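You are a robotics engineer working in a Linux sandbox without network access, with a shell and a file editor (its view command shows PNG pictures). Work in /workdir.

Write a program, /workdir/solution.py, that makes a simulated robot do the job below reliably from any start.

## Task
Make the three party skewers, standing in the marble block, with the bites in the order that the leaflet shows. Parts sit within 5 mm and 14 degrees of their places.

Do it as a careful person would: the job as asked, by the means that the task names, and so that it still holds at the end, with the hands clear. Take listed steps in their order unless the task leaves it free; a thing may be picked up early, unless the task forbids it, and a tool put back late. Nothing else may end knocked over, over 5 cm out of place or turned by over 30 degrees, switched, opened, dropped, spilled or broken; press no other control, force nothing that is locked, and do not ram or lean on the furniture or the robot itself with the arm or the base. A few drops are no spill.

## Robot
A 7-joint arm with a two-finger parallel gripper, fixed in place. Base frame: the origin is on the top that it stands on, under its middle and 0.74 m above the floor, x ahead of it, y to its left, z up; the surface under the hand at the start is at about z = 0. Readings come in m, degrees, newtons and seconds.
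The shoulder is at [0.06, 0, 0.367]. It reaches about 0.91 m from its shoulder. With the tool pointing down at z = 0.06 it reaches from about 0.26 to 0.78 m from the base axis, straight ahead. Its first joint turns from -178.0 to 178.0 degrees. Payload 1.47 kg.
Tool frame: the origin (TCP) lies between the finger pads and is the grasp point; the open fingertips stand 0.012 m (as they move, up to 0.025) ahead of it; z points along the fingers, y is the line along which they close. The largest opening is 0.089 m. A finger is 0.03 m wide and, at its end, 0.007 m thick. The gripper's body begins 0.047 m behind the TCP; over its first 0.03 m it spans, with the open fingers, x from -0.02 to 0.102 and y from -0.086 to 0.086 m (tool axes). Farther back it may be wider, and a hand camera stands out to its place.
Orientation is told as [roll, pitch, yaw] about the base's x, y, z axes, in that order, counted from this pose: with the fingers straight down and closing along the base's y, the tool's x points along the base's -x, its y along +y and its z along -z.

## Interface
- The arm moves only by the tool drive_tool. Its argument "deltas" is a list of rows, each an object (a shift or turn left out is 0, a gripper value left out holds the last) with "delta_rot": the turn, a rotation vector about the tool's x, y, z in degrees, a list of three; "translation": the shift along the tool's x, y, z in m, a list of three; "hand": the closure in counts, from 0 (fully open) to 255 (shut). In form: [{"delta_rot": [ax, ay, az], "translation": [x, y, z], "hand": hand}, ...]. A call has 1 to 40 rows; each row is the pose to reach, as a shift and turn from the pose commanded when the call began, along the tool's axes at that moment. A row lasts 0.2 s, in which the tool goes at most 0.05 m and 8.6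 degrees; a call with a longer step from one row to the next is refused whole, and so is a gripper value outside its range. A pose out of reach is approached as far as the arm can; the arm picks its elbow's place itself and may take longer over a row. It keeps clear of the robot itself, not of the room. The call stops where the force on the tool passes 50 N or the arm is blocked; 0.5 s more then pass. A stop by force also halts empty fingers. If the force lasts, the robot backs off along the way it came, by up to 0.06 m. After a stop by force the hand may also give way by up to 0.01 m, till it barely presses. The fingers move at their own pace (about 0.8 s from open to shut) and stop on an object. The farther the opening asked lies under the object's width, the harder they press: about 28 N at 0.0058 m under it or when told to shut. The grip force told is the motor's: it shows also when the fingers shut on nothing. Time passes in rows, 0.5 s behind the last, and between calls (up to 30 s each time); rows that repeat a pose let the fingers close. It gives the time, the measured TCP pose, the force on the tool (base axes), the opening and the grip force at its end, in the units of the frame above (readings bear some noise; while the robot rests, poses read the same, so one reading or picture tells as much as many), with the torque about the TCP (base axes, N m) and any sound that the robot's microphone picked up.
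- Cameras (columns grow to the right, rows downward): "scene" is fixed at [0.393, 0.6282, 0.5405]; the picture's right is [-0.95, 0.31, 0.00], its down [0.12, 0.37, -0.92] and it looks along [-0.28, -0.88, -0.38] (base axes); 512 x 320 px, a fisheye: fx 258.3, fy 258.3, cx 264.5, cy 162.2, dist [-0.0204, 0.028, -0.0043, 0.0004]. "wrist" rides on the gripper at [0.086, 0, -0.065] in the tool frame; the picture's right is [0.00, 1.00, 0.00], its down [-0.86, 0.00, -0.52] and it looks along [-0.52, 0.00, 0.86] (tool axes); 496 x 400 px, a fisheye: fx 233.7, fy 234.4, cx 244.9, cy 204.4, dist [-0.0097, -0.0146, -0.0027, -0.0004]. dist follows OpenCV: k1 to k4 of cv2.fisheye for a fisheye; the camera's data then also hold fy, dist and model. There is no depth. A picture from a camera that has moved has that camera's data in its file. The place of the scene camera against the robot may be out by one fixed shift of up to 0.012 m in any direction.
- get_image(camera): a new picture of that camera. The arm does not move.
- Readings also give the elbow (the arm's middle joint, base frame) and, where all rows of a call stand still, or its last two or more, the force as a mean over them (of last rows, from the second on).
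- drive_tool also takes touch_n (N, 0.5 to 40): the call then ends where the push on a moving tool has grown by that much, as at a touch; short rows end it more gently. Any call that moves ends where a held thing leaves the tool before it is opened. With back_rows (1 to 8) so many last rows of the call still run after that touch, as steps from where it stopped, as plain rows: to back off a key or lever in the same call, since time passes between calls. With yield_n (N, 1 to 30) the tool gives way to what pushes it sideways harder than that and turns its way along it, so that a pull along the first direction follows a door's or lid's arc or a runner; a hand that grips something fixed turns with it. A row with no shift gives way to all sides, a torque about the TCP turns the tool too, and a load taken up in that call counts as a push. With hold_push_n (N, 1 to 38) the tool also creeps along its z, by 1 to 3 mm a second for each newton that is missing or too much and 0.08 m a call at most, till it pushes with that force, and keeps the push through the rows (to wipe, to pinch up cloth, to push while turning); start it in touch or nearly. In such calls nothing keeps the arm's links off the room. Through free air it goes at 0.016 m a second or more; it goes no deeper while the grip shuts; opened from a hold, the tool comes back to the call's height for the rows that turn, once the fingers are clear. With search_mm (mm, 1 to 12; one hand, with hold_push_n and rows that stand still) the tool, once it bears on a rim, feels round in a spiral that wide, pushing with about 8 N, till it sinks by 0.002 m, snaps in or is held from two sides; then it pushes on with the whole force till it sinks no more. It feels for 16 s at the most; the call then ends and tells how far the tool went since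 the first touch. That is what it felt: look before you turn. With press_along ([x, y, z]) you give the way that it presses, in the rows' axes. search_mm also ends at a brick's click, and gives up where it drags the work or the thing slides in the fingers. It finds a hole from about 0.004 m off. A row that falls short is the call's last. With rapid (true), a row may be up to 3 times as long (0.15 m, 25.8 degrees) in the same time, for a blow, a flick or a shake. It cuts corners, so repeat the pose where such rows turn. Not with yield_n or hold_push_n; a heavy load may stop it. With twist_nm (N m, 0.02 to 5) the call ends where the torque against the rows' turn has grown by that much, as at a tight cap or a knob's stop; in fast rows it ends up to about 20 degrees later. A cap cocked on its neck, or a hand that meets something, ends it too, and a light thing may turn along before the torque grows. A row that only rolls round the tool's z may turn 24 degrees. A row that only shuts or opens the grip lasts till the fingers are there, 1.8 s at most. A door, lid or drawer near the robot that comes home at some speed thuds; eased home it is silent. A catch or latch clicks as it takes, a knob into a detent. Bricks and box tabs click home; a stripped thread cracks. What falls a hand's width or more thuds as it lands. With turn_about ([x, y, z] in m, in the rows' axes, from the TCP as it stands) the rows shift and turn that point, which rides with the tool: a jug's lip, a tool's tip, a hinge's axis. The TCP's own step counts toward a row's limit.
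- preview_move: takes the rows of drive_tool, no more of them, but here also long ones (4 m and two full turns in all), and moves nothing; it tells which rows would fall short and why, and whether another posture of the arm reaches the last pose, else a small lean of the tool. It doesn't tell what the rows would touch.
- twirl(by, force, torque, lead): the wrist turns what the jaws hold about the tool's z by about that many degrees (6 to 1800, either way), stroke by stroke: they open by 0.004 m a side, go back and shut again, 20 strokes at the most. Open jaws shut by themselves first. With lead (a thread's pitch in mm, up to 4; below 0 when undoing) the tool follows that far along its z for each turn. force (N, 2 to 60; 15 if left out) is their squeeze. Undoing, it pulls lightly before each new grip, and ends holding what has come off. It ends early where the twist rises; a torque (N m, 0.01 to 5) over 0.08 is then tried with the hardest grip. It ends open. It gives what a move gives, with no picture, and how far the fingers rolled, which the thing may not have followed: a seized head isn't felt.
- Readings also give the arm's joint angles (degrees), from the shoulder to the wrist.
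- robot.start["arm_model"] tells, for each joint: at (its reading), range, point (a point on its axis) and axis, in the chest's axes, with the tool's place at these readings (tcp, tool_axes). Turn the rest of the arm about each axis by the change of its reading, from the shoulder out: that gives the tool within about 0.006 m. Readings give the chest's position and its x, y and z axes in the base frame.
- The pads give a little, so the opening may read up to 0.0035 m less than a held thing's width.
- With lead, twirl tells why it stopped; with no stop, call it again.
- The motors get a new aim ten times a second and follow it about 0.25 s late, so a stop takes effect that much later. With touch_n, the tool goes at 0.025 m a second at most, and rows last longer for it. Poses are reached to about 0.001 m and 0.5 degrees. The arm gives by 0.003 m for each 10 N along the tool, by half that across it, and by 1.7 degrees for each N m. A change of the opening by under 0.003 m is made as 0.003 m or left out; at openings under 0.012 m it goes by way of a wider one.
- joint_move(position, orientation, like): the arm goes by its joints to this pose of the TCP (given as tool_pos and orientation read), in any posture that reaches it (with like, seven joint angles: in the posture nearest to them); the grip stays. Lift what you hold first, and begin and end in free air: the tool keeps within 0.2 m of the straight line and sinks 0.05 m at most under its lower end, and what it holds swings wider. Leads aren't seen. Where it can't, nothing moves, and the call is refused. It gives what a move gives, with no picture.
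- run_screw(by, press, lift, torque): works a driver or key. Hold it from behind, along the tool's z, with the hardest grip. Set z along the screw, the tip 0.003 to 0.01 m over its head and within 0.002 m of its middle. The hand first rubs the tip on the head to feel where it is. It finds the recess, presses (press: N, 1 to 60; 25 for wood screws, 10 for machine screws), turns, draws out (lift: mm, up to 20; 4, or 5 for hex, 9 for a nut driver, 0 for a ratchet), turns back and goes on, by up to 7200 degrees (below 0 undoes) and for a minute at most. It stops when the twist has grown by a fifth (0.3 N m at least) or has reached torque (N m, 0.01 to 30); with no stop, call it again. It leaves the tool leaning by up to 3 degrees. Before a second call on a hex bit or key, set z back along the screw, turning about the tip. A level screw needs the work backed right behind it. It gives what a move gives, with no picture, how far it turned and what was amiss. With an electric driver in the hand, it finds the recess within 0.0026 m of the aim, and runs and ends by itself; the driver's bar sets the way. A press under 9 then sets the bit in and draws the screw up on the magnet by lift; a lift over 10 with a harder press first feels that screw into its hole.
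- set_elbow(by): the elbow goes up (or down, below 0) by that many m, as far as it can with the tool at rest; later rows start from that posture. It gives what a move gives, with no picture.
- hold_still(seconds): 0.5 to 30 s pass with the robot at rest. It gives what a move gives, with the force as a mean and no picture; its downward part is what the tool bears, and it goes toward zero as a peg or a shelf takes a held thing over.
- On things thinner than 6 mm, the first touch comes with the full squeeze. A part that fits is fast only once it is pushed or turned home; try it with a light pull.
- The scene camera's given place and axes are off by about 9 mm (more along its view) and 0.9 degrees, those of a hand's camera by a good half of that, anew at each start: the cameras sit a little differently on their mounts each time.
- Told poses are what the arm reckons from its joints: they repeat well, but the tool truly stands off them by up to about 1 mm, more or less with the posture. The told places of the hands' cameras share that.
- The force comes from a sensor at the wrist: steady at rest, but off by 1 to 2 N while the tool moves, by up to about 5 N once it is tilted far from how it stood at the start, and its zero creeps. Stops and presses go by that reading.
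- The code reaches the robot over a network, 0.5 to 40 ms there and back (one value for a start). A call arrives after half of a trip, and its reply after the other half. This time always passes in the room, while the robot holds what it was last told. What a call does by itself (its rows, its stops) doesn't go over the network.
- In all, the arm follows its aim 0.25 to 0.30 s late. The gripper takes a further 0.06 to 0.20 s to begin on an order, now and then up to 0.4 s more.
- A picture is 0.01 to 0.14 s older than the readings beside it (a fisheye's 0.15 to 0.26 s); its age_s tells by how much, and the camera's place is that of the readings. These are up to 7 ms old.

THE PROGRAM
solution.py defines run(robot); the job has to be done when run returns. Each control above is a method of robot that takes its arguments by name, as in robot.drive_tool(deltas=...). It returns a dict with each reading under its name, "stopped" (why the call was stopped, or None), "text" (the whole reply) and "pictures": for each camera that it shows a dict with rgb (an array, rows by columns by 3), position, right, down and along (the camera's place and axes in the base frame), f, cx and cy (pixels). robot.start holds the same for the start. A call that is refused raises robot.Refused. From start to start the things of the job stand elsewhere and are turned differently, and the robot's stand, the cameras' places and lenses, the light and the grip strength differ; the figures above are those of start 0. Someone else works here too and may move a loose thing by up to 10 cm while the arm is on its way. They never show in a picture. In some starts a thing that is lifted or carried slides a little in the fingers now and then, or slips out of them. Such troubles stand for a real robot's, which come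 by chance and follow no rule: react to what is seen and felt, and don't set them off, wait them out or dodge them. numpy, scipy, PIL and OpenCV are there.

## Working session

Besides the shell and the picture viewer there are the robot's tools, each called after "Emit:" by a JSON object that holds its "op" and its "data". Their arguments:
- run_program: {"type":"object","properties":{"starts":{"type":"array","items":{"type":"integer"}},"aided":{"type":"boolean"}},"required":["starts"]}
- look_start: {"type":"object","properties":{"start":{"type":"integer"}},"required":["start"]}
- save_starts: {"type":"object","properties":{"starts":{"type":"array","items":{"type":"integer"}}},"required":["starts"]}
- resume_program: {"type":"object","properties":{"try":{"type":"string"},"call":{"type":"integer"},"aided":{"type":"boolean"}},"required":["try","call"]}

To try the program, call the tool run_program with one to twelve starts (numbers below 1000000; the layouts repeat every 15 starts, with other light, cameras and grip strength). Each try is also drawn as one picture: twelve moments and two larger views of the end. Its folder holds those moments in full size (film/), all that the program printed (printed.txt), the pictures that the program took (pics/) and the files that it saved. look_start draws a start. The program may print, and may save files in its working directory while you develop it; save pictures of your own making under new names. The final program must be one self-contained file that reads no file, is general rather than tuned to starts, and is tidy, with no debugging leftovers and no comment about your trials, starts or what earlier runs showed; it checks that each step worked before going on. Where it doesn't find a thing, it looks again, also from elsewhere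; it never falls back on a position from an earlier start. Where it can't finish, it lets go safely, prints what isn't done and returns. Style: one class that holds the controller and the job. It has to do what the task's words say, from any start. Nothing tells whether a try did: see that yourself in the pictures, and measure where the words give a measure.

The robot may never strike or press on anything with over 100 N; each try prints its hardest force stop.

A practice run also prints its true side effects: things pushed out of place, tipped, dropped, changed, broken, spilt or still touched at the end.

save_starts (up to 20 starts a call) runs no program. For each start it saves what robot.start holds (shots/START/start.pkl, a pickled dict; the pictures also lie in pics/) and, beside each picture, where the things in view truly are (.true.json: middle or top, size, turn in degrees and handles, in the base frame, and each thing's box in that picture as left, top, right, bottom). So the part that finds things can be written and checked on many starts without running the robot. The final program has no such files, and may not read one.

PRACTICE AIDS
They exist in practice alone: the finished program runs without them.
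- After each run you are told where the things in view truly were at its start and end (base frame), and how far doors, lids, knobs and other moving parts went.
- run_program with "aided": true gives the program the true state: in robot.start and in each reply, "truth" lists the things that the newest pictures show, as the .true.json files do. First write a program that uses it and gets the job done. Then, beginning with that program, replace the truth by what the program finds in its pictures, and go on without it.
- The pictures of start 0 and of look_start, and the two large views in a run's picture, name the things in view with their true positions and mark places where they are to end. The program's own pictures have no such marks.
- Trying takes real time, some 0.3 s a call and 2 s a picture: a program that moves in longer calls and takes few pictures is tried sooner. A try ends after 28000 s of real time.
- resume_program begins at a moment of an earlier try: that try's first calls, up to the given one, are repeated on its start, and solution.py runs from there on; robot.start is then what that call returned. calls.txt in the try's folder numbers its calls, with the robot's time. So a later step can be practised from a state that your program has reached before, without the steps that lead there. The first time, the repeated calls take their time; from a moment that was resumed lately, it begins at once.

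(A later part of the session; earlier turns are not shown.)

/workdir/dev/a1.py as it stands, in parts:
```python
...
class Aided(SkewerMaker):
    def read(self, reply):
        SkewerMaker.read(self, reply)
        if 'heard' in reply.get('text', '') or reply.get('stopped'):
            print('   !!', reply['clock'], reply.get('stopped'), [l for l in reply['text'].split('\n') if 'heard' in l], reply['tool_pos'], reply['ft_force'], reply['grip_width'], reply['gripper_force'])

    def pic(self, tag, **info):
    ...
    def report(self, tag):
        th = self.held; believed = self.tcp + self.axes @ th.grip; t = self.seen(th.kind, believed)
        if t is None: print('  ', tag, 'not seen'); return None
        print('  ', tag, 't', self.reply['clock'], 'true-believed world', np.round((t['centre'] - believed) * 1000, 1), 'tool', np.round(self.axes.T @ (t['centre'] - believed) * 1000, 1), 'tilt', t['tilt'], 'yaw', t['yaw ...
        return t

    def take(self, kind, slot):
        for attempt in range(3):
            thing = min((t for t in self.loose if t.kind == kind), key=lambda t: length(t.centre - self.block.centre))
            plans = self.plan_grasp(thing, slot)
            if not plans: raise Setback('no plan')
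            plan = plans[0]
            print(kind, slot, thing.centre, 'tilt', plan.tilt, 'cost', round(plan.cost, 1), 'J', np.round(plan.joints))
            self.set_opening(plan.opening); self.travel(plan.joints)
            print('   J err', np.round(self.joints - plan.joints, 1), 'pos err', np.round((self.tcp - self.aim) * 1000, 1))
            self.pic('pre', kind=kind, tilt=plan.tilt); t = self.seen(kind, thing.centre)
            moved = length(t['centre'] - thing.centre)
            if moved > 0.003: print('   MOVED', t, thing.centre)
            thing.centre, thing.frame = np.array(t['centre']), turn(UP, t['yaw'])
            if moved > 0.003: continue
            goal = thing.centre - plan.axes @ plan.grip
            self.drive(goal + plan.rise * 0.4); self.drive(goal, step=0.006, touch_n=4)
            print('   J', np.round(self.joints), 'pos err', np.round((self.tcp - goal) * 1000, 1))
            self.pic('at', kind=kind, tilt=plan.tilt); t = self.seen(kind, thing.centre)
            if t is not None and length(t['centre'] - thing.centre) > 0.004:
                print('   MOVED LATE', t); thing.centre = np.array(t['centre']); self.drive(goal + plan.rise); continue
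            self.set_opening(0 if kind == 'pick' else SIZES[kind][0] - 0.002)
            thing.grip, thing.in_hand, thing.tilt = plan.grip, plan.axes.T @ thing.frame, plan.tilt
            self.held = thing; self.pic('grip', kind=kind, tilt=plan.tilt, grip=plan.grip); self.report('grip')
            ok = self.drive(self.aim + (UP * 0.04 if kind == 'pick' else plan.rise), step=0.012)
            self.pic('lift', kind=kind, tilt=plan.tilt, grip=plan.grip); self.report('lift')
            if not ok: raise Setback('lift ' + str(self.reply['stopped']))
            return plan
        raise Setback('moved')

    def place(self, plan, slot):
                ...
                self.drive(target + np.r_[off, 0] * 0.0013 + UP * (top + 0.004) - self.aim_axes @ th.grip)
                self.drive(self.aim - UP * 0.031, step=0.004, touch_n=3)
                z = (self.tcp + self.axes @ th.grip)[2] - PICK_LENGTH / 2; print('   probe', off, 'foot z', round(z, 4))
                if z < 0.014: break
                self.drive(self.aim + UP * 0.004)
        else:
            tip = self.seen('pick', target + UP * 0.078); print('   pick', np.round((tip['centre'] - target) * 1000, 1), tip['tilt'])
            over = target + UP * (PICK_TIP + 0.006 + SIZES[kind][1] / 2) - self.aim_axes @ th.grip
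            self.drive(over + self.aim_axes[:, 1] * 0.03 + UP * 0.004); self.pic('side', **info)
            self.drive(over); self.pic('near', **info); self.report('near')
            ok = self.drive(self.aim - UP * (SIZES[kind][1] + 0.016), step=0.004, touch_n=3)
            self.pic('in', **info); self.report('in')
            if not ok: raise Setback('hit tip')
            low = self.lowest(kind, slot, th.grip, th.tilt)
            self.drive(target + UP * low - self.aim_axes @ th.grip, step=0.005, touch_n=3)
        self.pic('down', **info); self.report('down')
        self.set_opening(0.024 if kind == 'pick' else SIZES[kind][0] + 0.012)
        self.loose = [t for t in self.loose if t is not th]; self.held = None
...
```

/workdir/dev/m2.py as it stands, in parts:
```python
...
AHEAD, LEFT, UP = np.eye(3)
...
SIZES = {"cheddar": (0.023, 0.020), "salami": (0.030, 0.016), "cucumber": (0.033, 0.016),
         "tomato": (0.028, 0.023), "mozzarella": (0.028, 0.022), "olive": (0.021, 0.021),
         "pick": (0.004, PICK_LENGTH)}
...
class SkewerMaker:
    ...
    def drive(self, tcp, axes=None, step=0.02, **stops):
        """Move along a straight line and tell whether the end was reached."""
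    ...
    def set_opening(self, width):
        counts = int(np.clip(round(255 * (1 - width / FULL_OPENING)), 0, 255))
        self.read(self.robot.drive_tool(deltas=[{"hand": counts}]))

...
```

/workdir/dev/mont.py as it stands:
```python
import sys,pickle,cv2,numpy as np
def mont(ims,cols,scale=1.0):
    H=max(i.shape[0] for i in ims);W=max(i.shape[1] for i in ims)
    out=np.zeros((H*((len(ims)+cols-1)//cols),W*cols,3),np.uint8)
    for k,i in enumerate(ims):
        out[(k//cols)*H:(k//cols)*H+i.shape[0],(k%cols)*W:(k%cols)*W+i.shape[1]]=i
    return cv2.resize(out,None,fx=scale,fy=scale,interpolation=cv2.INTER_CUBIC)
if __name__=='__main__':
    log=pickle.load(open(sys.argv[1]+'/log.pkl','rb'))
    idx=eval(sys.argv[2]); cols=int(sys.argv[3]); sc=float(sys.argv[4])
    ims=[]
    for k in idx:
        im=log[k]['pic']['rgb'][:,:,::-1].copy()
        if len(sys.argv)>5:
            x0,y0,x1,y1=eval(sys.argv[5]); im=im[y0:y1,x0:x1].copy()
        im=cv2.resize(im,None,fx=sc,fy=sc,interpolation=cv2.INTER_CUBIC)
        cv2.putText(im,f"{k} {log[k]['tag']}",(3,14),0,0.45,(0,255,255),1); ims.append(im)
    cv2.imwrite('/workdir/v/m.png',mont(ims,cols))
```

```bash
cd /workdir; cat $(ls -d runs/* | tail -1)/printed.txt | cut -c1-220
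```

```text
15 things 37.0
pick 0 [0.381 0.149 0.074] tilt 0 cost 0.2 J [ 25.  -8.   0. 151.   0.  37. -62.]
   J err [-3.3 -0.1  3.3  0.   0.7  0.2 -0.8] pos err [-0.4 -0.3  0. ]
   J [ 21.   3.   4. 153.  -0.  24. -62.] pos err [-0.3 -0.3  0.4]
   grip t 46.4 true-believed world [-0.5 -0.6 -0.2] tool [-0.6 -0.5  0.2] tilt 0 yaw -55.0 w 0.0041 25.4 z 0.074
   lift t 48.0 true-believed world [-0.8  0.4 -0.3] tool [ 0.4 -0.8  0.3] tilt 0 yaw -55.0 w 0.0041 25.4 z 0.114
   over t 51.0 true-believed world [-0.8  0.6 -0. ] tool [-0.2 -1.   0. ] tilt 0 yaw -104.0 w 0.0041 25.2 z 0.123
   !! 56.1 stopped in row 9: the force on the tool changed by as much as was asked; the commanded pose now lies on the row's line, as far along as the tool got [] [0.393, -0.0126, 0.1339] [0.3, 0.8, 0.4] 0.0036 25.6
   probe [0, 0] foot z 0.0079
   down t 56.1 true-believed world [-1.1  0.4  0.1] tool [-0.6 -1.  -0.1] tilt 0 yaw -104.0 w 0.0036 25.6 z 0.078
   done (array([-0.8,  0.4, 78. ]), 0, 37)
pick 1 [0.341 0.193 0.074] tilt 0 cost 0.3 J [ 34. -11.   0. 154.   0.  37. -68.]
   J err [-1.2 -0.1  1.3  0.1 -0.  -0.   0. ] pos err [-0.5  0.2  0.1]
   J [ 33.   1.   2. 156.  -0.  24. -67.] pos err [-0.1 -0.3  0.3]
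   grip t 66.2 true-believed world [-0.1  0.4 -0.3] tool [ 0.4 -0.   0.3] tilt 0 yaw -46.0 w 0.0041 25.7 z 0.074
   lift t 67.8 true-believed world [-0.2  0.4 -0.3] tool [ 0.4 -0.1  0.3] tilt 0 yaw -46.0 w 0.0041 26.1 z 0.114
   over t 71.1 true-believed world [ 0.4  0.2 -0.3] tool [0.5 0.1 0.3] tilt 0 yaw -109.0 w 0.0041 25.7 z 0.121
   !! 76.2 stopped in row 9: the force on the tool changed by as much as was asked; the commanded pose now lies on the row's line, as far along as the tool got [] [0.4373, -0.067, 0.1341] [-0.4, 0.7, 0.9] 0.0041 25.9
   probe [0, 0] foot z 0.0081
   down t 76.2 true-believed world [-0.3  0.  -0.1] tool [-0.2 -0.2  0.1] tilt 1 yaw -108.0 w 0.0041 25.9 z 0.078
   done (array([ 0.,  0., 78.]), 0, 33)
pick 2 [0.301 0.238 0.074] tilt 0 cost 0.4 J [ 45. -11.   0. 154.   0.  37.   3.]
   J err [-1.9  0.1  2.  -0.2  0.5  0.1 -0.3] pos err [0.7 0.2 0. ]
   J [ 42.   0.   2. 156.  -0.  24.   3.] pos err [0.2 0.5 0.3]
   grip t 88.9 true-believed world [-0.2 -0.4 -0.2] tool [-0.4  0.1  0.2] tilt 0 yaw -48.0 w 0.0041 25.2 z 0.074
   lift t 90.5 true-believed world [-0.5  0.2 -0.1] tool [-0.2 -0.5  0.1] tilt 0 yaw -48.0 w 0.0041 25.6 z 0.114
   over t 93.5 true-believed world [-0.7 -0.3 -0.7] tool [-0.7 -0.2  0.7] tilt 0 yaw -51.0 w 0.0041 25.4 z 0.122
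   !! 97.8 stopped in row 9: the force on the tool changed by as much as was asked; the commanded pose now lies on the row's line, as far along as the tool got [] [0.4816, -0.1211, 0.1341] [-0.2, 0.3, 0.7] 0.0041 25.3
   probe [0, 0] foot z 0.0081
   down t 97.8 true-believed world [-0.7  0.1 -0.1] tool [-0.5 -0.6  0.1] tilt 0 yaw -51.0 w 0.0041 25.3 z 0.078
   done (array([-0.2,  0.6, 78. ]), 0, 0)
cucumber 0 [0.322 0.088 0.012] tilt 30 cost 5.5 J [ 42.  11.  -2. 153. -43.  40. 157.]
   J err [-2.6 -0.1  2.5  0.1 -0.8  0.1  0.5] pos err [-0.3  0.7 -0.1]
   J [ 40.  22.  -8. 152. -56.  30. 166.] pos err [ 0.3 -0.2  0.5]
   grip t 111.7 true-believed world [-0.2  0.1 -0.6] tool [-0.5  0.2  0.5] tilt 0 yaw -48.0 w 0.0316 1.8 z 0.012
   lift t 113.5 true-believed world [ 0.2 -0.8  0.1] tool [0.7 0.  0.3] tilt 0 yaw -48.0 w 0.0316 1.1 z 0.064
   over t 116.2 true-believed world [ 0.1  0.1 -0.4] tool [-0.3  0.   0.2] tilt 0 yaw -97.0 w 0.0316 1.1 z 0.183
   pick [-0.8  0.4 78. ] 0
   near t 118.6 true-believed world [-0.2 -0.1  0. ] tool [0.2 0.1 0. ] tilt 0 yaw -97.0 w 0.0316 0.9 z 0.162
   in t 121.0 true-believed world [-0.8 -0.3  0. ] tool [0.6 0.4 0.3] tilt 0 yaw -97.0 w 0.0316 1.3 z 0.13
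   down t 124.7 true-believed world [-1.  -0.4 -0.1] tool [0.7 0.6 0.5] tilt 0 yaw -97.0 w 0.0316 1.4 z 0.056
   done (array([-0.8, -0.6, 56. ]), 0, 44)
salami 1 [0.258 0.031 0.012] tilt -30 cost 6.1 J [-13.   8.   1. 157.  26.  43.  13.]
   J err [ 1.8  0.1 -1.6 -0.2  0.1  0.3  0.1] pos err [ 0.2  0.1 -0. ]
   J [-10.  19.   5. 159.  37.  31.   6.] pos err [0.3 0.2 0.6]
   grip t 138.8 true-believed world [-0.2 -0.3 -0.5] tool [0.3 0.4 0.5] tilt 0 yaw -48.0 w 0.03 6.0 z 0.012
   lift t 140.6 true-believed world [-0.4 -0.4 -0.2] tool [0.1 0.6 0.2] tilt 0 yaw -48.0 w 0.03 6.0 z 0.064
   over t 143.7 true-believed world [-0.2  0.3 -0.4] tool [ 0.2 -0.4  0.3] tilt 0 yaw 39.0 w 0.03 5.8 z 0.183
   pick [ 0.  0. 78.] 0
   near t 146.1 true-believed world [-0.3  1.  -0.2] tool [ 0.4 -1.  -0.1] tilt 0 yaw 39.0 w 0.03 5.2 z 0.162
   in t 148.5 true-believed world [ 0.1  0.3 -0.2] tool [ 0.4 -0.2 -0. ] tilt 0 yaw 39.0 w 0.03 5.7 z 0.13
   !! 152.4 stopped in row 16: the force on the tool changed by as much as was asked; the commanded pose now lies on the row's line, as far along as the tool got [] [0.4409, -0.0634, 0.0797] [-1.0, 0.7, 0.3] 0.03 5.9
   down t 152.4 true-believed world [ 0.4  0.9 -0.1] tool [ 0.8 -0.5 -0.4] tilt 0 yaw 39.0 w 0.03 5.9 z 0.056
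   done (array([ 0.,  1., 56.]), 0, 0)
cheddar 2 [0.278 0.137 0.014] tilt -30 cost 5.3 J [ 36.  19.  -0. 138.  -4.  52.  -3.]
   J err [-1.8 -0.2  1.7  0.4 -0.8 -0.3  0.6] pos err [-0.6 -0.1 -0. ]
   J [ 36.  26.  -1. 143.  -5.  41.  -2.] pos err [-0.6 -0.2 -0.5]
   grip t 166.3 true-believed world [-0.4  0.1  0.4] tool [-0.4 -0.4 -0.2] tilt 0 yaw -48.0 w 0.0228 5.2 z 0.014
   lift t 168.1 true-believed world [-0.   0.6  0.6] tool [ 0.  -0.5 -0.7] tilt 0 yaw -48.0 w 0.0228 5.6 z 0.067
   over t 171.6 true-believed world [-0.2  0.7  0.4] tool [ 0.1 -0.6 -0.5] tilt 0 yaw -51.0 w 0.0228 5.5 z 0.183
   pick [-0.2  0.6 78. ] 0
   near t 174.8 true-believed world [0.4 0.5 0.3] tool [ 0.4 -0.1 -0.5] tilt 0 yaw -51.0 w 0.0228 5.5 z 0.164
   in t 177.4 true-believed world [-0.5  0.7  0.3] tool [-0.1 -0.9 -0.2] tilt 0 yaw -51.0 w 0.0228 5.9 z 0.128
   down t 181.1 true-believed world [0.1 0.9 0.1] tool [ 0.5 -0.6 -0.4] tilt 0 yaw -51.0 w 0.0228 5.4 z 0.058
   done (array([ 0.8,  0.6, 58. ]), 0, 0)
mozzarella 0 [ 0.61  -0.267  0.015] tilt 30 cost 2.6 J [-18.  37.  -8. 127.  -2. -13.  10.]
   J err [-1.   0.1  1.6  0.   3.4 -0.3 -3.5] pos err [-0.1 -0.2 -0.7]
   J [-20.  49.  -5. 116.   2. -15.   7.] pos err [ 0.5  0.3 -0.1]
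   grip t 192.7 true-believed world [ 0.5 -0.3 -0.1] tool [0.5 0.1 0.3] tilt 0 yaw -47.0 w 0.026 1.3 z 0.015
   lift t 194.4 true-believed world [ 0.3 -0.2 -0.3] tool [0.2 0.1 0.4] tilt 0 yaw -47.0 w 0.026 0.3 z 0.066
   over t 198.8 true-believed world [ 0.  -0.   0.2] tool [ 0.1 -0.  -0.1] tilt 0 yaw -142.0 w 0.026 0.7 z 0.183
   pick [-0.8  0.4 78. ] 0
   near t 201.2 true-believed world [-0.5 -0.1 -0. ] tool [0.3 0.3 0.2] tilt 0 yaw -142.0 w 0.026 0.1 z 0.165
   in t 203.9 true-believed world [-1.1 -0.4  0.1] tool [0.9 0.6 0.4] tilt 0 yaw -142.0 w 0.026 1.1 z 0.127
   down t 206.9 true-believed world [-0.7 -0.6  0.2] tool [0.9 0.2 0.3] tilt 0 yaw -142.0 w 0.026 0.8 z 0.075
   done (array([ 0.2, -0.6, 75. ]), 0, -1)
cheddar 1 [0.17  0.129 0.014] tilt -38 cost 8.8 J [ 46.  17.   0. 147.   3.  54.   1.]
   J err [-1.9  0.1  1.6 -0.1 -0.5  0.3  0.4] pos err [-0.3  0.2  0.3]
   J [ 44.  24.   2. 152.   3.  42.   2.] pos err [-0.   0.1 -0.3]
   grip t 220.0 true-believed world [0.1 0.8 0.2] tool [ 0.4 -0.5 -0.5] tilt 0 yaw -48.0 w 0.0228 4.9 z 0.014
   lift t 221.8 true-believed world [ 0.4 -0.1  0.1] tool [ 0.1  0.3 -0.2] tilt 0 yaw -48.0 w 0.0228 4.3 z 0.062
   over t 225.9 true-believed world [0.  0.7 0.4] tool [ 0.1 -0.5 -0.6] tilt 0 yaw -51.0 w 0.0228 4.9 z 0.183
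   pick [ 0.  0. 78.] 0
   near t 228.3 true-believed world [-0.1  0.6  0.6] tool [-0.2 -0.5 -0.7] tilt 0 yaw -51.0 w 0.0228 4.8 z 0.165
   in t 230.9 true-believed world [0.1 0.8 0.3] tool [ 0.2 -0.5 -0.6] tilt 0 yaw -51.0 w 0.0228 4.3 z 0.128
   down t 233.9 true-believed world [-0.1  0.9  0.1] tool [ 0.3 -0.7 -0.4] tilt 0 yaw -51.0 w 0.0228 4.5 z 0.074
   done (array([ 0.,  1., 74.]), 0, 0)
salami 2 [0.234 0.186 0.012] tilt 30 cost 5.4 J [ 66.  14.  -1. 147. -25.  46. 164.]
   J err [-3.3  0.1  3.2 -0.2 -1.   0.4  0.8] pos err [ 0.3  0.  -0.1]
   J [ 64.  23.  -5. 149. -32.  35. 169.] pos err [ 0.3 -0.4  0.1]
   grip t 247.6 true-believed world [-0.2  0.4 -0.1] tool [-0.4  0.2 -0.1] tilt 0 yaw -48.0 w 0.0288 2.4 z 0.012
   lift t 249.6 true-believed world [-0.2  0.8 -0.4] tool [-0.9  0.1 -0. ] tilt 0 yaw -48.0 w 0.0288 3.0 z 0.064
   over t 253.3 true-believed world [0.6 0.5 0.1] tool [-0.6 -0.  -0.5] tilt 0 yaw -112.0 w 0.0288 3.5 z 0.182
   pick [-0.2  0.6 78. ] 0
   near t 256.5 true-believed world [-0.2  0.8  0.2] tool [-0.2  0.7 -0.4] tilt 0 yaw -111.0 w 0.0288 2.2 z 0.162
   in t 258.9 true-believed world [ 0.1  0.6 -0.3] tool [-0.6  0.4  0.1] tilt 0 yaw -111.0 w 0.0288 2.3 z 0.13
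   down t 261.9 true-believed world [0.5 0.7 0.2] tool [-0.6  0.2 -0.6] tilt 0 yaw -112.0 w 0.0288 2.6 z 0.076
   done (array([-0.2,  0.6, 76. ]), 0, 29)
tomato 0 [ 0.63  -0.157  0.016] tilt 30 cost 1.9 J [ -2.  55.  -2.  76. -27.  67. 132.]
   J err [ 0.7  0.1 -1.1 -0.1  1.  -0.2 -0.8] pos err [ 0.2 -0.  -0.5]
   J [ -3.  59.  -5.  78. -27.  59. 133.] pos err [-0.1 -0.2  0.1]
   grip t 272.4 true-believed world [-0.   0.2 -0.3] tool [-0.3  0.2  0.1] tilt 0 yaw -46.0 w 0.026 1.0 z 0.016
   lift t 274.2 true-believed world [-0.5  0.3 -0.5] tool [-0.2  0.6  0.4] tilt 0 yaw -46.0 w 0.026 1.1 z 0.068
   over t 276.2 true-believed world [-0.4 -0.5 -0.3] tool [0.4 0.  0.6] tilt 0 yaw -51.0 w 0.026 1.2 z 0.183
   pick [-0.8  0.4 78. ] 0
   near t 278.6 true-believed world [-0.3 -0.2 -0.3] tool [0.2 0.1 0.5] tilt 0 yaw -51.0 w 0.026 0.5 z 0.165
   in t 281.4 true-believed world [-0.1 -0.5 -0.3] tool [ 0.2 -0.3  0.5] tilt 0 yaw -51.0 w 0.026 1.5 z 0.126
   down t 283.3 true-believed world [-0.7 -0.5 -0.4] tool [0.5 0.2 0.8] tilt 0 yaw -52.0 w 0.026 1.0 z 0.097
   done (array([ 0.2, -0.6, 98. ]), 0, -1)
cucumber 1 [0.214 0.08  0.012] tilt -30 cost 5.8 J [ 27.   9.   0. 155.   0.  46.   0.]
   J err [ 0.4  0.  -0.4  0.   0.1  0.  -0.5] pos err [-0.4 -0.5 -0.4]
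   J [ 27.  19.  -0. 158.   0.  32.  -0.] pos err [ 0.7 -0.4  0.1]
   grip t 296.0 true-believed world [ 0.1 -0.4 -0.1] tool [-0.   0.4  0.2] tilt 0 yaw -48.0 w 0.0316 1.2 z 0.012
   lift t 297.8 true-believed world [ 0.4  0.3 -0.3] tool [ 0.6 -0.1  0.1] tilt 0 yaw -48.0 w 0.0316 1.3 z 0.064
   over t 300.6 true-believed world [ 0.1  0.3 -0.4] tool [ 0.4 -0.2  0.2] tilt 0 yaw -36.0 w 0.0316 0.9 z 0.182
   pick [ 0.  0. 78.] 0
   near t 303.0 true-believed world [-0.2  0.8 -0.7] tool [ 0.7 -0.7  0.5] tilt 0 yaw -36.0 w 0.0316 0.8 z 0.161
   in t 305.4 true-believed world [-0.4  0.1  0.2] tool [-0.3 -0.3 -0. ] tilt 0 yaw -36.0 w 0.0316 1.1 z 0.13
   down t 307.8 true-believed world [-0.2  0.3 -0.4] tool [ 0.2 -0.3  0.4] tilt 0 yaw -36.0 w 0.0316 1.2 z 0.092
   done (array([ 0.,  0., 92.]), 0, 15)
mozzarella 2 [ 0.721 -0.253  0.015] tilt 30 cost 1.9 J [ -9.  55.  -5.  81. -39.  37.  94.]
   J err [-0.6  0.   0.8 -0.1 -0.9  0.1  0.3] pos err [ 0.6 -0.2 -0. ]
   J [-12.  64.  -6.  73. -39.  35.  93.] pos err [ 0.1 -0.  -0.2]
   grip t 319.6 true-believed world [-0.2  0.   0.2] tool [ 0.   0.2 -0.2] tilt 0 yaw -47.0 w 0.0265 0.0 z 0.015
   lift t 321.4 true-believed world [  5.8 -27.5 -52.4] tool [-1.9  1.1 59.5] tilt 0 yaw -52.0 w 0.0265 0.2 z 0.015
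   over t 324.1 true-believed world [ -89.2  110.  -107.8] tool [-54.7 141.3  93.3] tilt 0 yaw -142.0 w 0.0265 0.2 z 0.075
  SETBACK lost
   [{'name': 'mozzarella pearl', 'centre': [0.392, -0.012, 0.075], 'size': [0.028, 0.028, 0.022], 'yaw': -142.0, 'tilt': 0, 'foot_top_z': [0.064, 0.086]}, {'name': 'mozzarella pearl', 'centre': [0.72, -0.251, 0.015], 'si
   [{'name': 'mozzarella pearl', 'centre': [0.392, -0.012, 0.075], 'size': [0.028, 0.028, 0.022], 'yaw': -142.0, 'tilt': 0, 'foot_top_z': [0.064, 0.086]}, {'name': 'mozzarella pearl', 'centre': [0.72, -0.251, 0.015], 'si
mozzarella 2 [ 0.72  -0.251  0.015] tilt 30 cost 2.0 J [ -9.  57.  -5.  76. -37.  43.  98.]
   J err [ 0.   0.3  0.1 -0.6  0.   0.6 -0.2] pos err [ 0.6  0.3 -0.1]
   J [-11.  66.  -6.  69. -37.  40.  97.] pos err [ 0.5  0.2 -0.2]
   grip t 335.7 true-believed world [-0.6 -0.3  0. ] tool [0.2 0.6 0. ] tilt 0 yaw -52.0 w 0.0265 0.8 z 0.015
   lift t 337.6 true-believed world [ 0.1 -0.2 -0.3] tool [ 0.  -0.1  0.3] tilt 0 yaw -52.0 w 0.0265 0.6 z 0.067
   over t 340.3 true-believed world [-0.5 -0.6  0.4] tool [ 0.9 -0.2  0.1] tilt 0 yaw -111.0 w 0.0265 0.8 z 0.183
   pick [-0.2  0.6 78. ] 0
   near t 342.6 true-believed world [-0.8 -0.5  0.5] tool [1.  0.1 0. ] tilt 0 yaw -111.0 w 0.0265 0.7 z 0.165
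   in t 345.4 true-believed world [-0.4 -0.7 -0.1] tool [ 0.5 -0.3  0.5] tilt 0 yaw -111.0 w 0.0265 0.3 z 0.127
   down t 347.6 true-believed world [-0.3 -0.5  0.7] tool [ 0.8 -0.3 -0.3] tilt 0 yaw -111.0 w 0.0265 1.1 z 0.096
   done (array([-0.2,  0.6, 95. ]), 0, 30)
olive 0 [ 0.565 -0.219  0.015] tilt 30 cost 1.5 J [-10.  50.  -2.  84. -25.  66. 139.]
   J err [ 1.7  0.2 -2.3 -0.1  2.  -0.3 -1.1] pos err [ 0.2 -0.2 -0.2]
   J [-10.  54.  -6.  88. -24.  58. 139.] pos err [-0.2  0.1  0.2]
   grip t 357.7 true-believed world [-0.8 -0.2 -0.2] tool [0.5 0.4 0.6] tilt 0 yaw -46.0 w 0.0204 2.5 z 0.015
   lift t 359.4 true-believed world [-1.3  0.1 -0.6] tool [0.5 1.  1. ] tilt 0 yaw -46.0 w 0.0204 2.6 z 0.066
   over t 362.1 true-believed world [-1.1  0.1 -0.7] tool [0.1 0.9 0.9] tilt 0 yaw -36.0 w 0.0204 2.4 z 0.182
   pick [-0.8  0.4 78. ] 0
   near t 364.5 true-believed world [-0.6 -0.3 -0.5] tool [0.2 0.3 0.8] tilt 0 yaw -36.0 w 0.0204 2.7 z 0.164
   in t 367.3 true-believed world [-1.2 -0.4 -0.7] tool [0.5 0.8 1.1] tilt 0 yaw -36.0 w 0.0204 1.6 z 0.127
   down t 368.4 true-believed world [-0.4 -0.5  0.2] tool [0.6 0.1 0.2] tilt 0 yaw -36.0 w 0.0204 2.8 z 0.12
   done (array([  0.2,  -0.6, 120. ]), 0, 15)
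tomato 1 [ 0.656 -0.315  0.016] tilt 30 cost 2.2 J [-15.  58.  -3.  72. -34.  55. 111.]
   J err [ 0.5  0.1 -0.8 -0.2  0.8  0.1 -0.3] pos err [-0.1 -0.4  0.3]
   J [-16.  66.  -6.  68. -33.  50. 110.] pos err [ 0.4 -0.6  0. ]
   grip t 379.0 true-believed world [-0.9  0.   0. ] tool [0.2 0.9 0.1] tilt 0 yaw -46.0 w 0.0265 1.2 z 0.016
   lift t 380.8 true-believed world [-0.3  0.   0.1] tool [ 0.1  0.3 -0.1] tilt 0 yaw -46.0 w 0.0265 0.8 z 0.068
   over t 383.4 true-believed world [-0.1 -0.1 -0.1] tool [ 0.1 -0.   0.2] tilt 0 yaw -81.0 w 0.0265 0.1 z 0.183
   pick [ 0.  0. 78.] 0
   near t 385.8 true-believed world [-0.5  0.4  0.2] tool [ 0.2  0.6 -0.1] tilt 0 yaw -81.0 w 0.0265 0.7 z 0.166
   in t 388.6 true-believed world [ 0.  -0.4 -0.3] tool [ 0.  -0.3  0.4] tilt 0 yaw -81.0 w 0.0265 0.7 z 0.126
   down t 390.2 true-believed world [ 0.  -0.2  0.9] tool [ 0.5 -0.2 -0.7] tilt 0 yaw -81.0 w 0.0265 0.8 z 0.112
   done (array([  0.,   1., 112.]), 0, -30)
olive 2 [ 0.675 -0.205  0.015] tilt 30 cost 0.7 J [ -5.  58.  -3.  72. -32.  60. 118.]
   J err [ 0.3  0.3 -0.3 -0.3  0.1  0.1 -0.1] pos err [ 0.1 -0.2 -0.8]
   J [ -6.  64.  -5.  71. -32.  54. 118.] pos err [ 0.1 -0.3  0.3]
   grip t 400.7 true-believed world [-0.3  0.4 -0.4] tool [-0.4  0.3  0.2] tilt 0 yaw -46.0 w 0.02 1.3 z 0.015
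   lift t 402.5 true-believed world [-0.3  0.5 -1.1] tool [-0.9  0.4  0.7] tilt 0 yaw -46.0 w 0.02 1.1 z 0.066
   over t 405.1 true-believed world [ 0.2  0.7 -1.2] tool [-1.1  0.4  0.7] tilt 0 yaw -81.0 w 0.02 1.0 z 0.182
   pick [-0.2  0.6 78. ] 0
   near t 407.4 true-believed world [ 0.1  1.1 -0.7] tool [-1.   0.8  0.2] tilt 0 yaw -81.0 w 0.02 1.8 z 0.164
   in t 410.2 true-believed world [ 0.1  0.9 -0.7] tool [-0.9  0.6  0.2] tilt 0 yaw -81.0 w 0.02 1.1 z 0.127
   down t 411.6 true-believed world [-0.2  0.6  0.1] tool [-0.1  0.6 -0.2] tilt 0 yaw -80.0 w 0.02 1.4 z 0.117
   done (array([ -0.2,   0.6, 117. ]), 0, -29)
```

View /workdir/runs/011_start10/film.png

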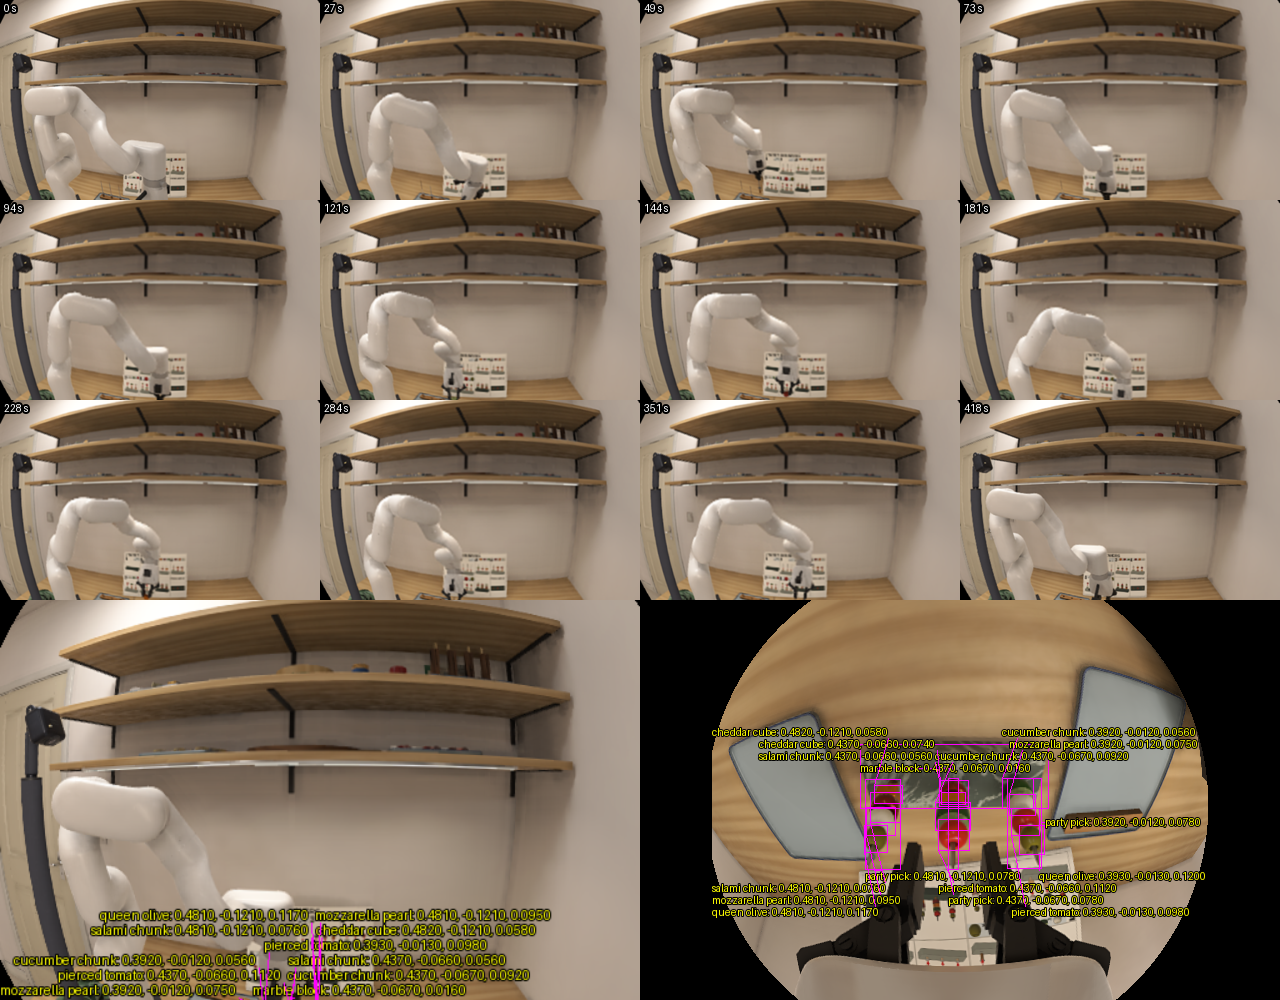

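```bash
cd /workdir; python3 - <<'E'
import pickle
L=pickle.load(open('runs/011_start10/log.pkl','rb'))
print([(k,l['tag'],l.get('kind','')[:4]) for k,l in enumerate(L)][:60])
E
python3 dev/mont.py runs/011_start10 "list(range(1,13))" 4 1.0
```

```text
[(0, 'over', ''), (1, 'tray', ''), (2, 'tray', ''), (3, 'leaflet', ''), (4, 'cal', ''), (5, 'cal', ''), (6, 'cal', ''), (7, 'cal', ''), (8, 'cal', ''), (9, 'cal', ''), (10, 'pre', 'pick'), (11, 'at', 'pick'), (12, 'grip', 'pick'), (13, 'lift', 'pick'), (14, 'over', 'pick'), (15, 'near', 'pick'), (16, 'down', 'pick'), (17, 'done', 'pick'), (18, 'pre', 'pick'), (19, 'at', 'pick'), (20, 'grip', 'pick'), (21, 'lift', 'pick'), (22, 'over', 'pick'), (23, 'near', 'pick'), (24, 'down', 'pick'), (25, 'done', 'pick'), (26, 'pre', 'pick'), (27, 'at', 'pick'), (28, 'grip', 'pick'), (29, 'lift', 'pick'), (30, 'over', 'pick'), (31, 'near', 'pick'), (32, 'down', 'pick'), (33, 'done', 'pick'), (34, 'pre', 'cucu'), (35, 'at', 'cucu'), (36, 'grip', 'cucu'), (37, 'lift', 'cucu'), (38, 'over', 'cucu'), (39, 'side', 'cucu'), (40, 'near', 'cucu'), (41, 'in', 'cucu'), (42, 'down', 'cucu'), (43, 'done', 'cucu'), (44, 'pre', 'sala'), (45, 'at', 'sala'), (46, 'grip', 'sala'), (47, 'lift', 'sala'), (48, 'over', 'sala'), (49, 'side', 'sala'), (50, 'near', 'sala'), (51, 'in', 'sala'), (52, 'down', 'sala'), (53, 'done', 'sala'), (54, 'pre', 'ched'), (55, 'at', 'ched'), (56, 'grip', 'ched'), (57, 'lift', 'ched'), (58, 'over', 'ched'), (59, 'side', 'ched')]
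```

View /workdir/v/m.png

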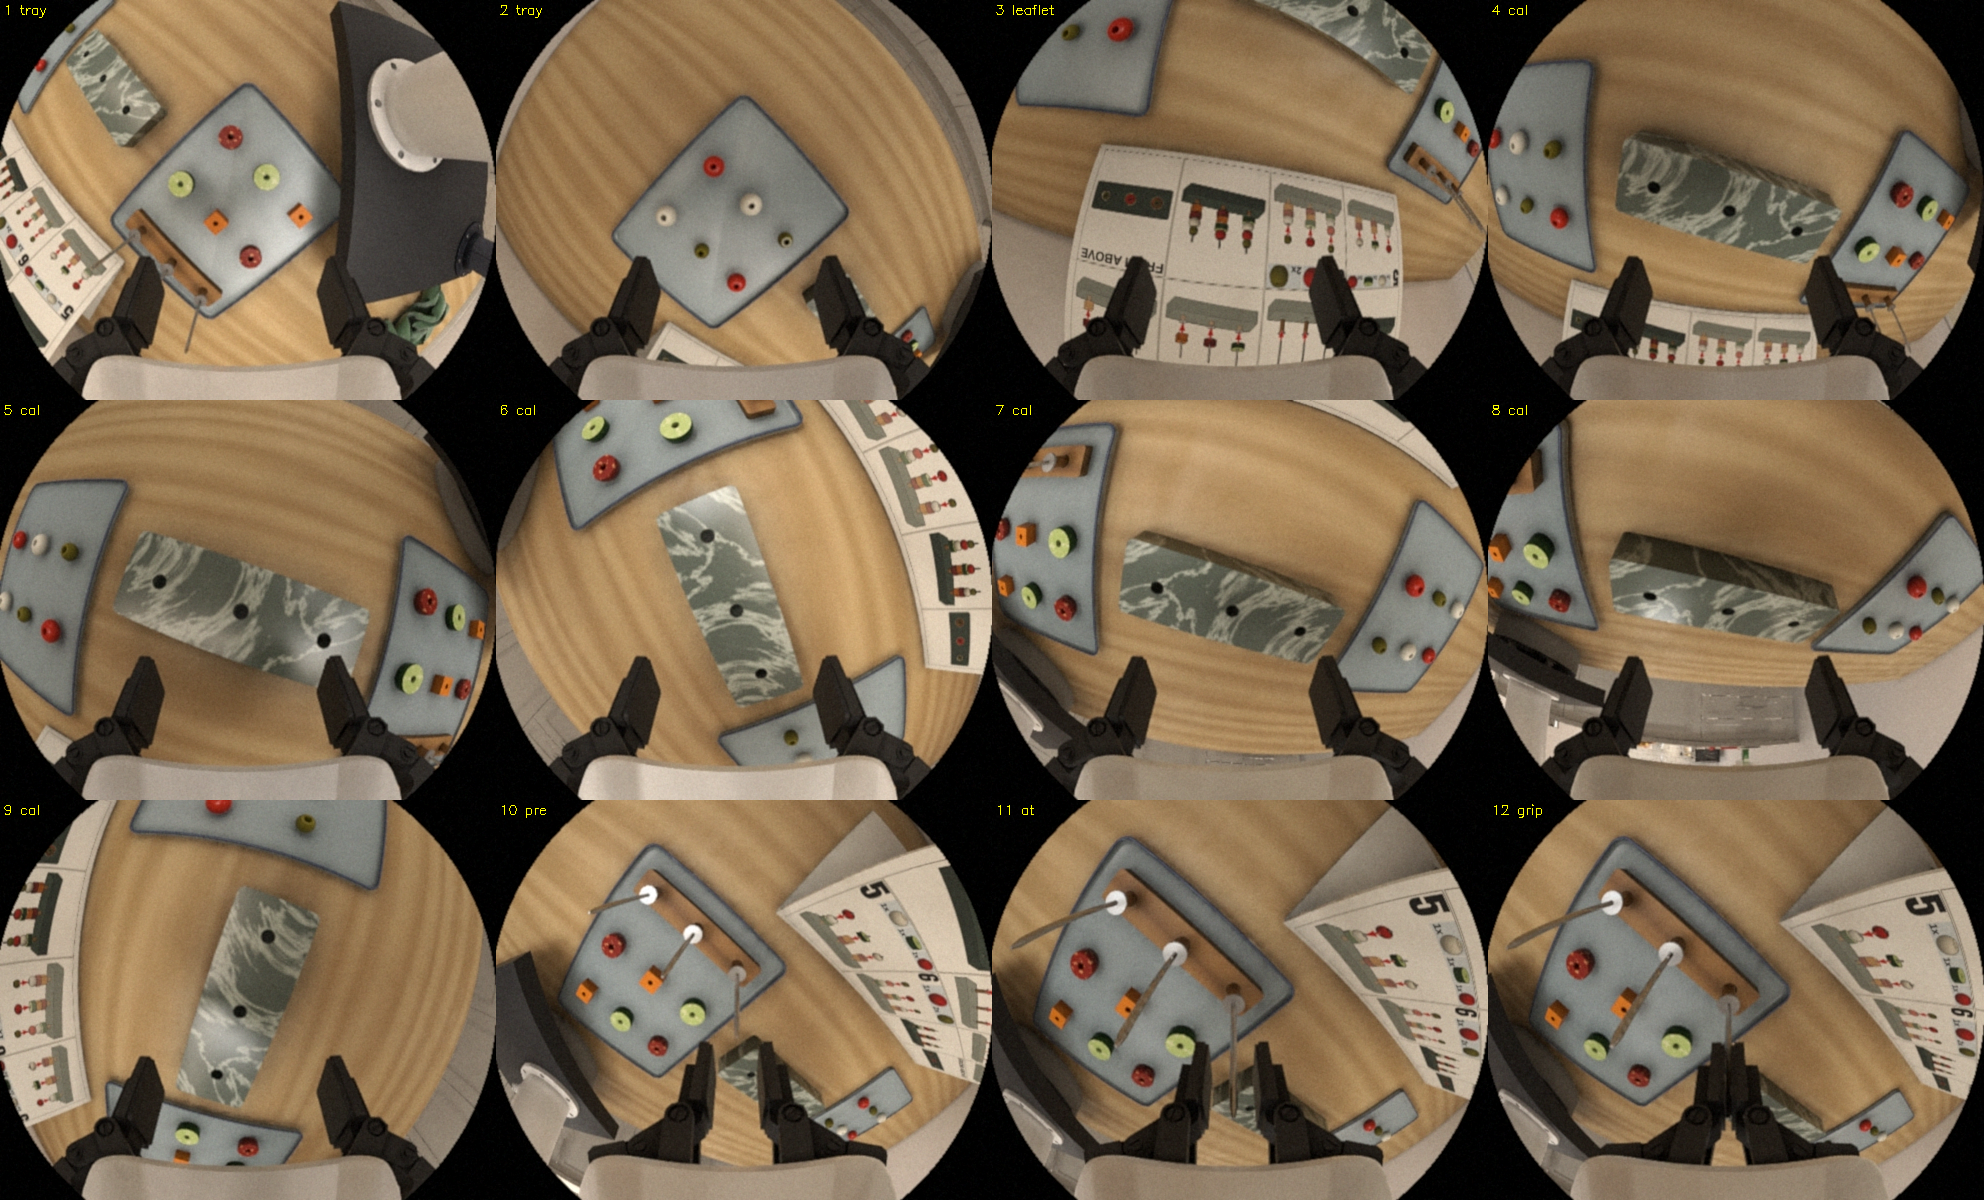

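```bash
cd /workdir; python3 dev/mont.py runs/011_start10 "[13,14,15,16,17]+list(range(34,44))[:1]+list(range(36,44))+[44]+list(range(46,54))+[64,66,68,69,70,71,72]" 6 1.3 "(125,90,365,350)"
```

```text
(no output)
```

View /workdir/v/m.png

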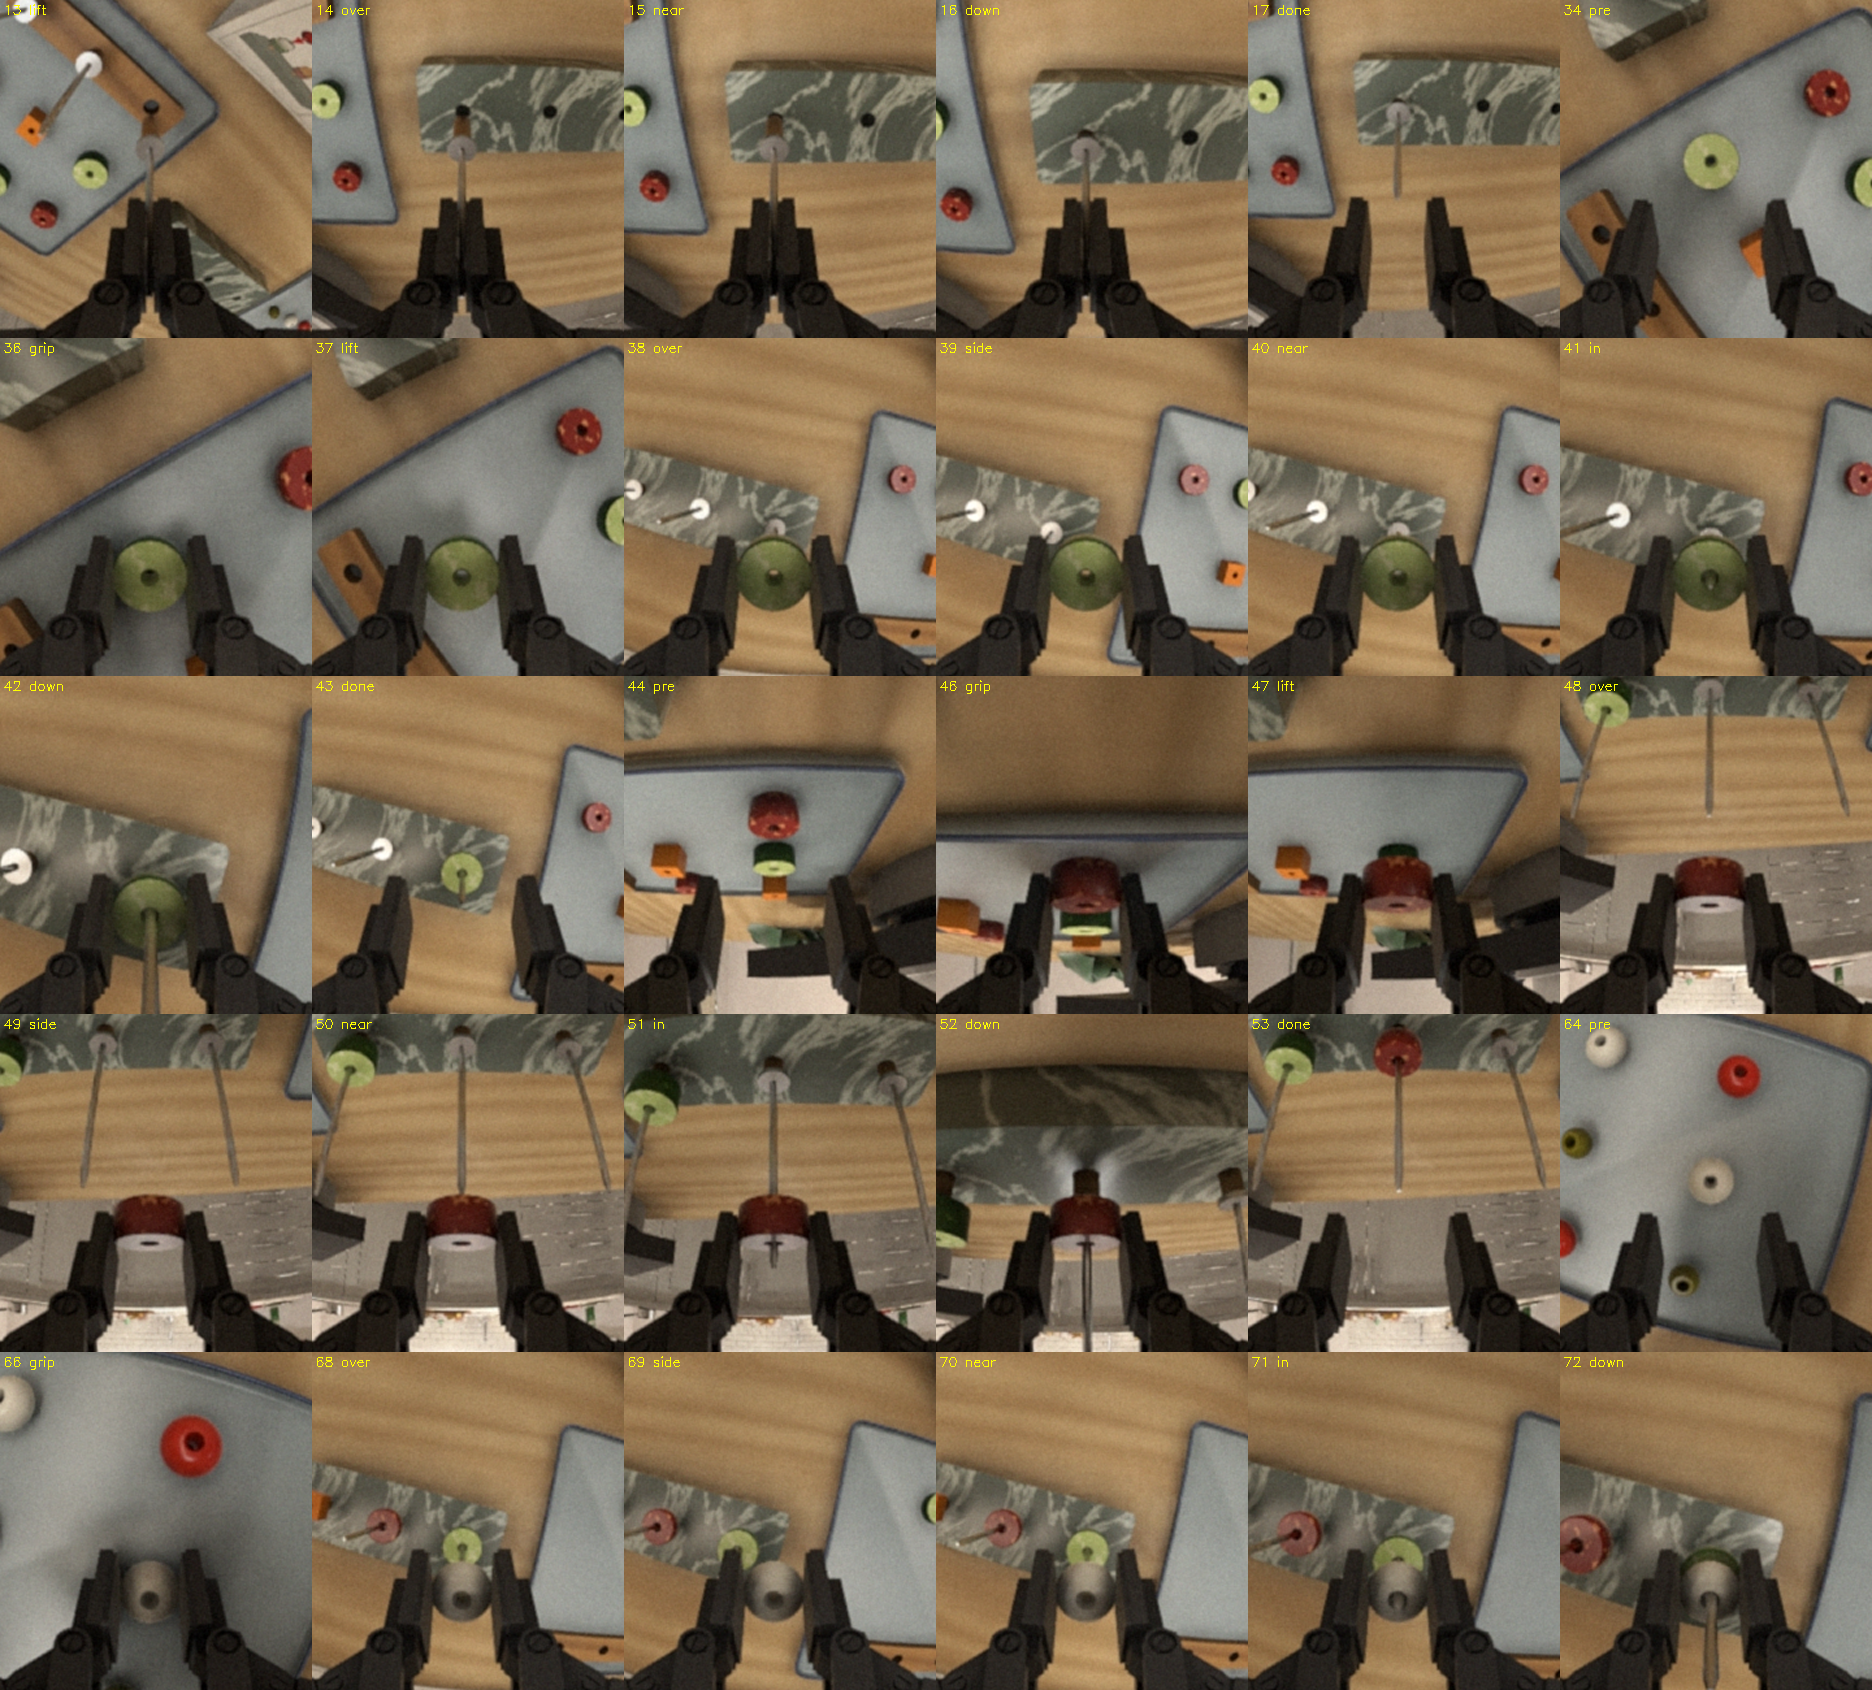

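```bash
cd /workdir; python3 - <<'E'
s=open('dev/a1.py').read()
s=s.replace("            self.set_opening(0 if kind == 'pick' else SIZES[kind][0] - 0.002)\n","""            width = dict(pick=0, cucumber=0.0304, salami=0.0284, cheddar=0.0215, mozzarella=0.0250, tomato=0.0250, olive=0.0188)[kind]
            for k in range(3):
                self.set_opening(width); f0 = self.reply['gripper_force']; self.read(self.robot.hold_still(seconds=0.5))
                print('   GRIP', kind, round(width, 4), self.opening, f0, self.reply['gripper_force'])
                if (f0 + self.reply['gripper_force']) / 2 > 2: break
                self.set_opening(width + 0.005); width -= 0.0008
""")
s=s.replace("""            self.drive(over + self.aim_axes[:, 1] * 0.03 + UP * 0.004); self.pic('side', **info)\n""","")
s=s.replace("""self.pic('near', **info); self.report('near')""","pass")
open('dev/a1.py','w').write(s)
E
cat dev/m2.py dev/a1.py > solution.py
```

```text
(no output)
```

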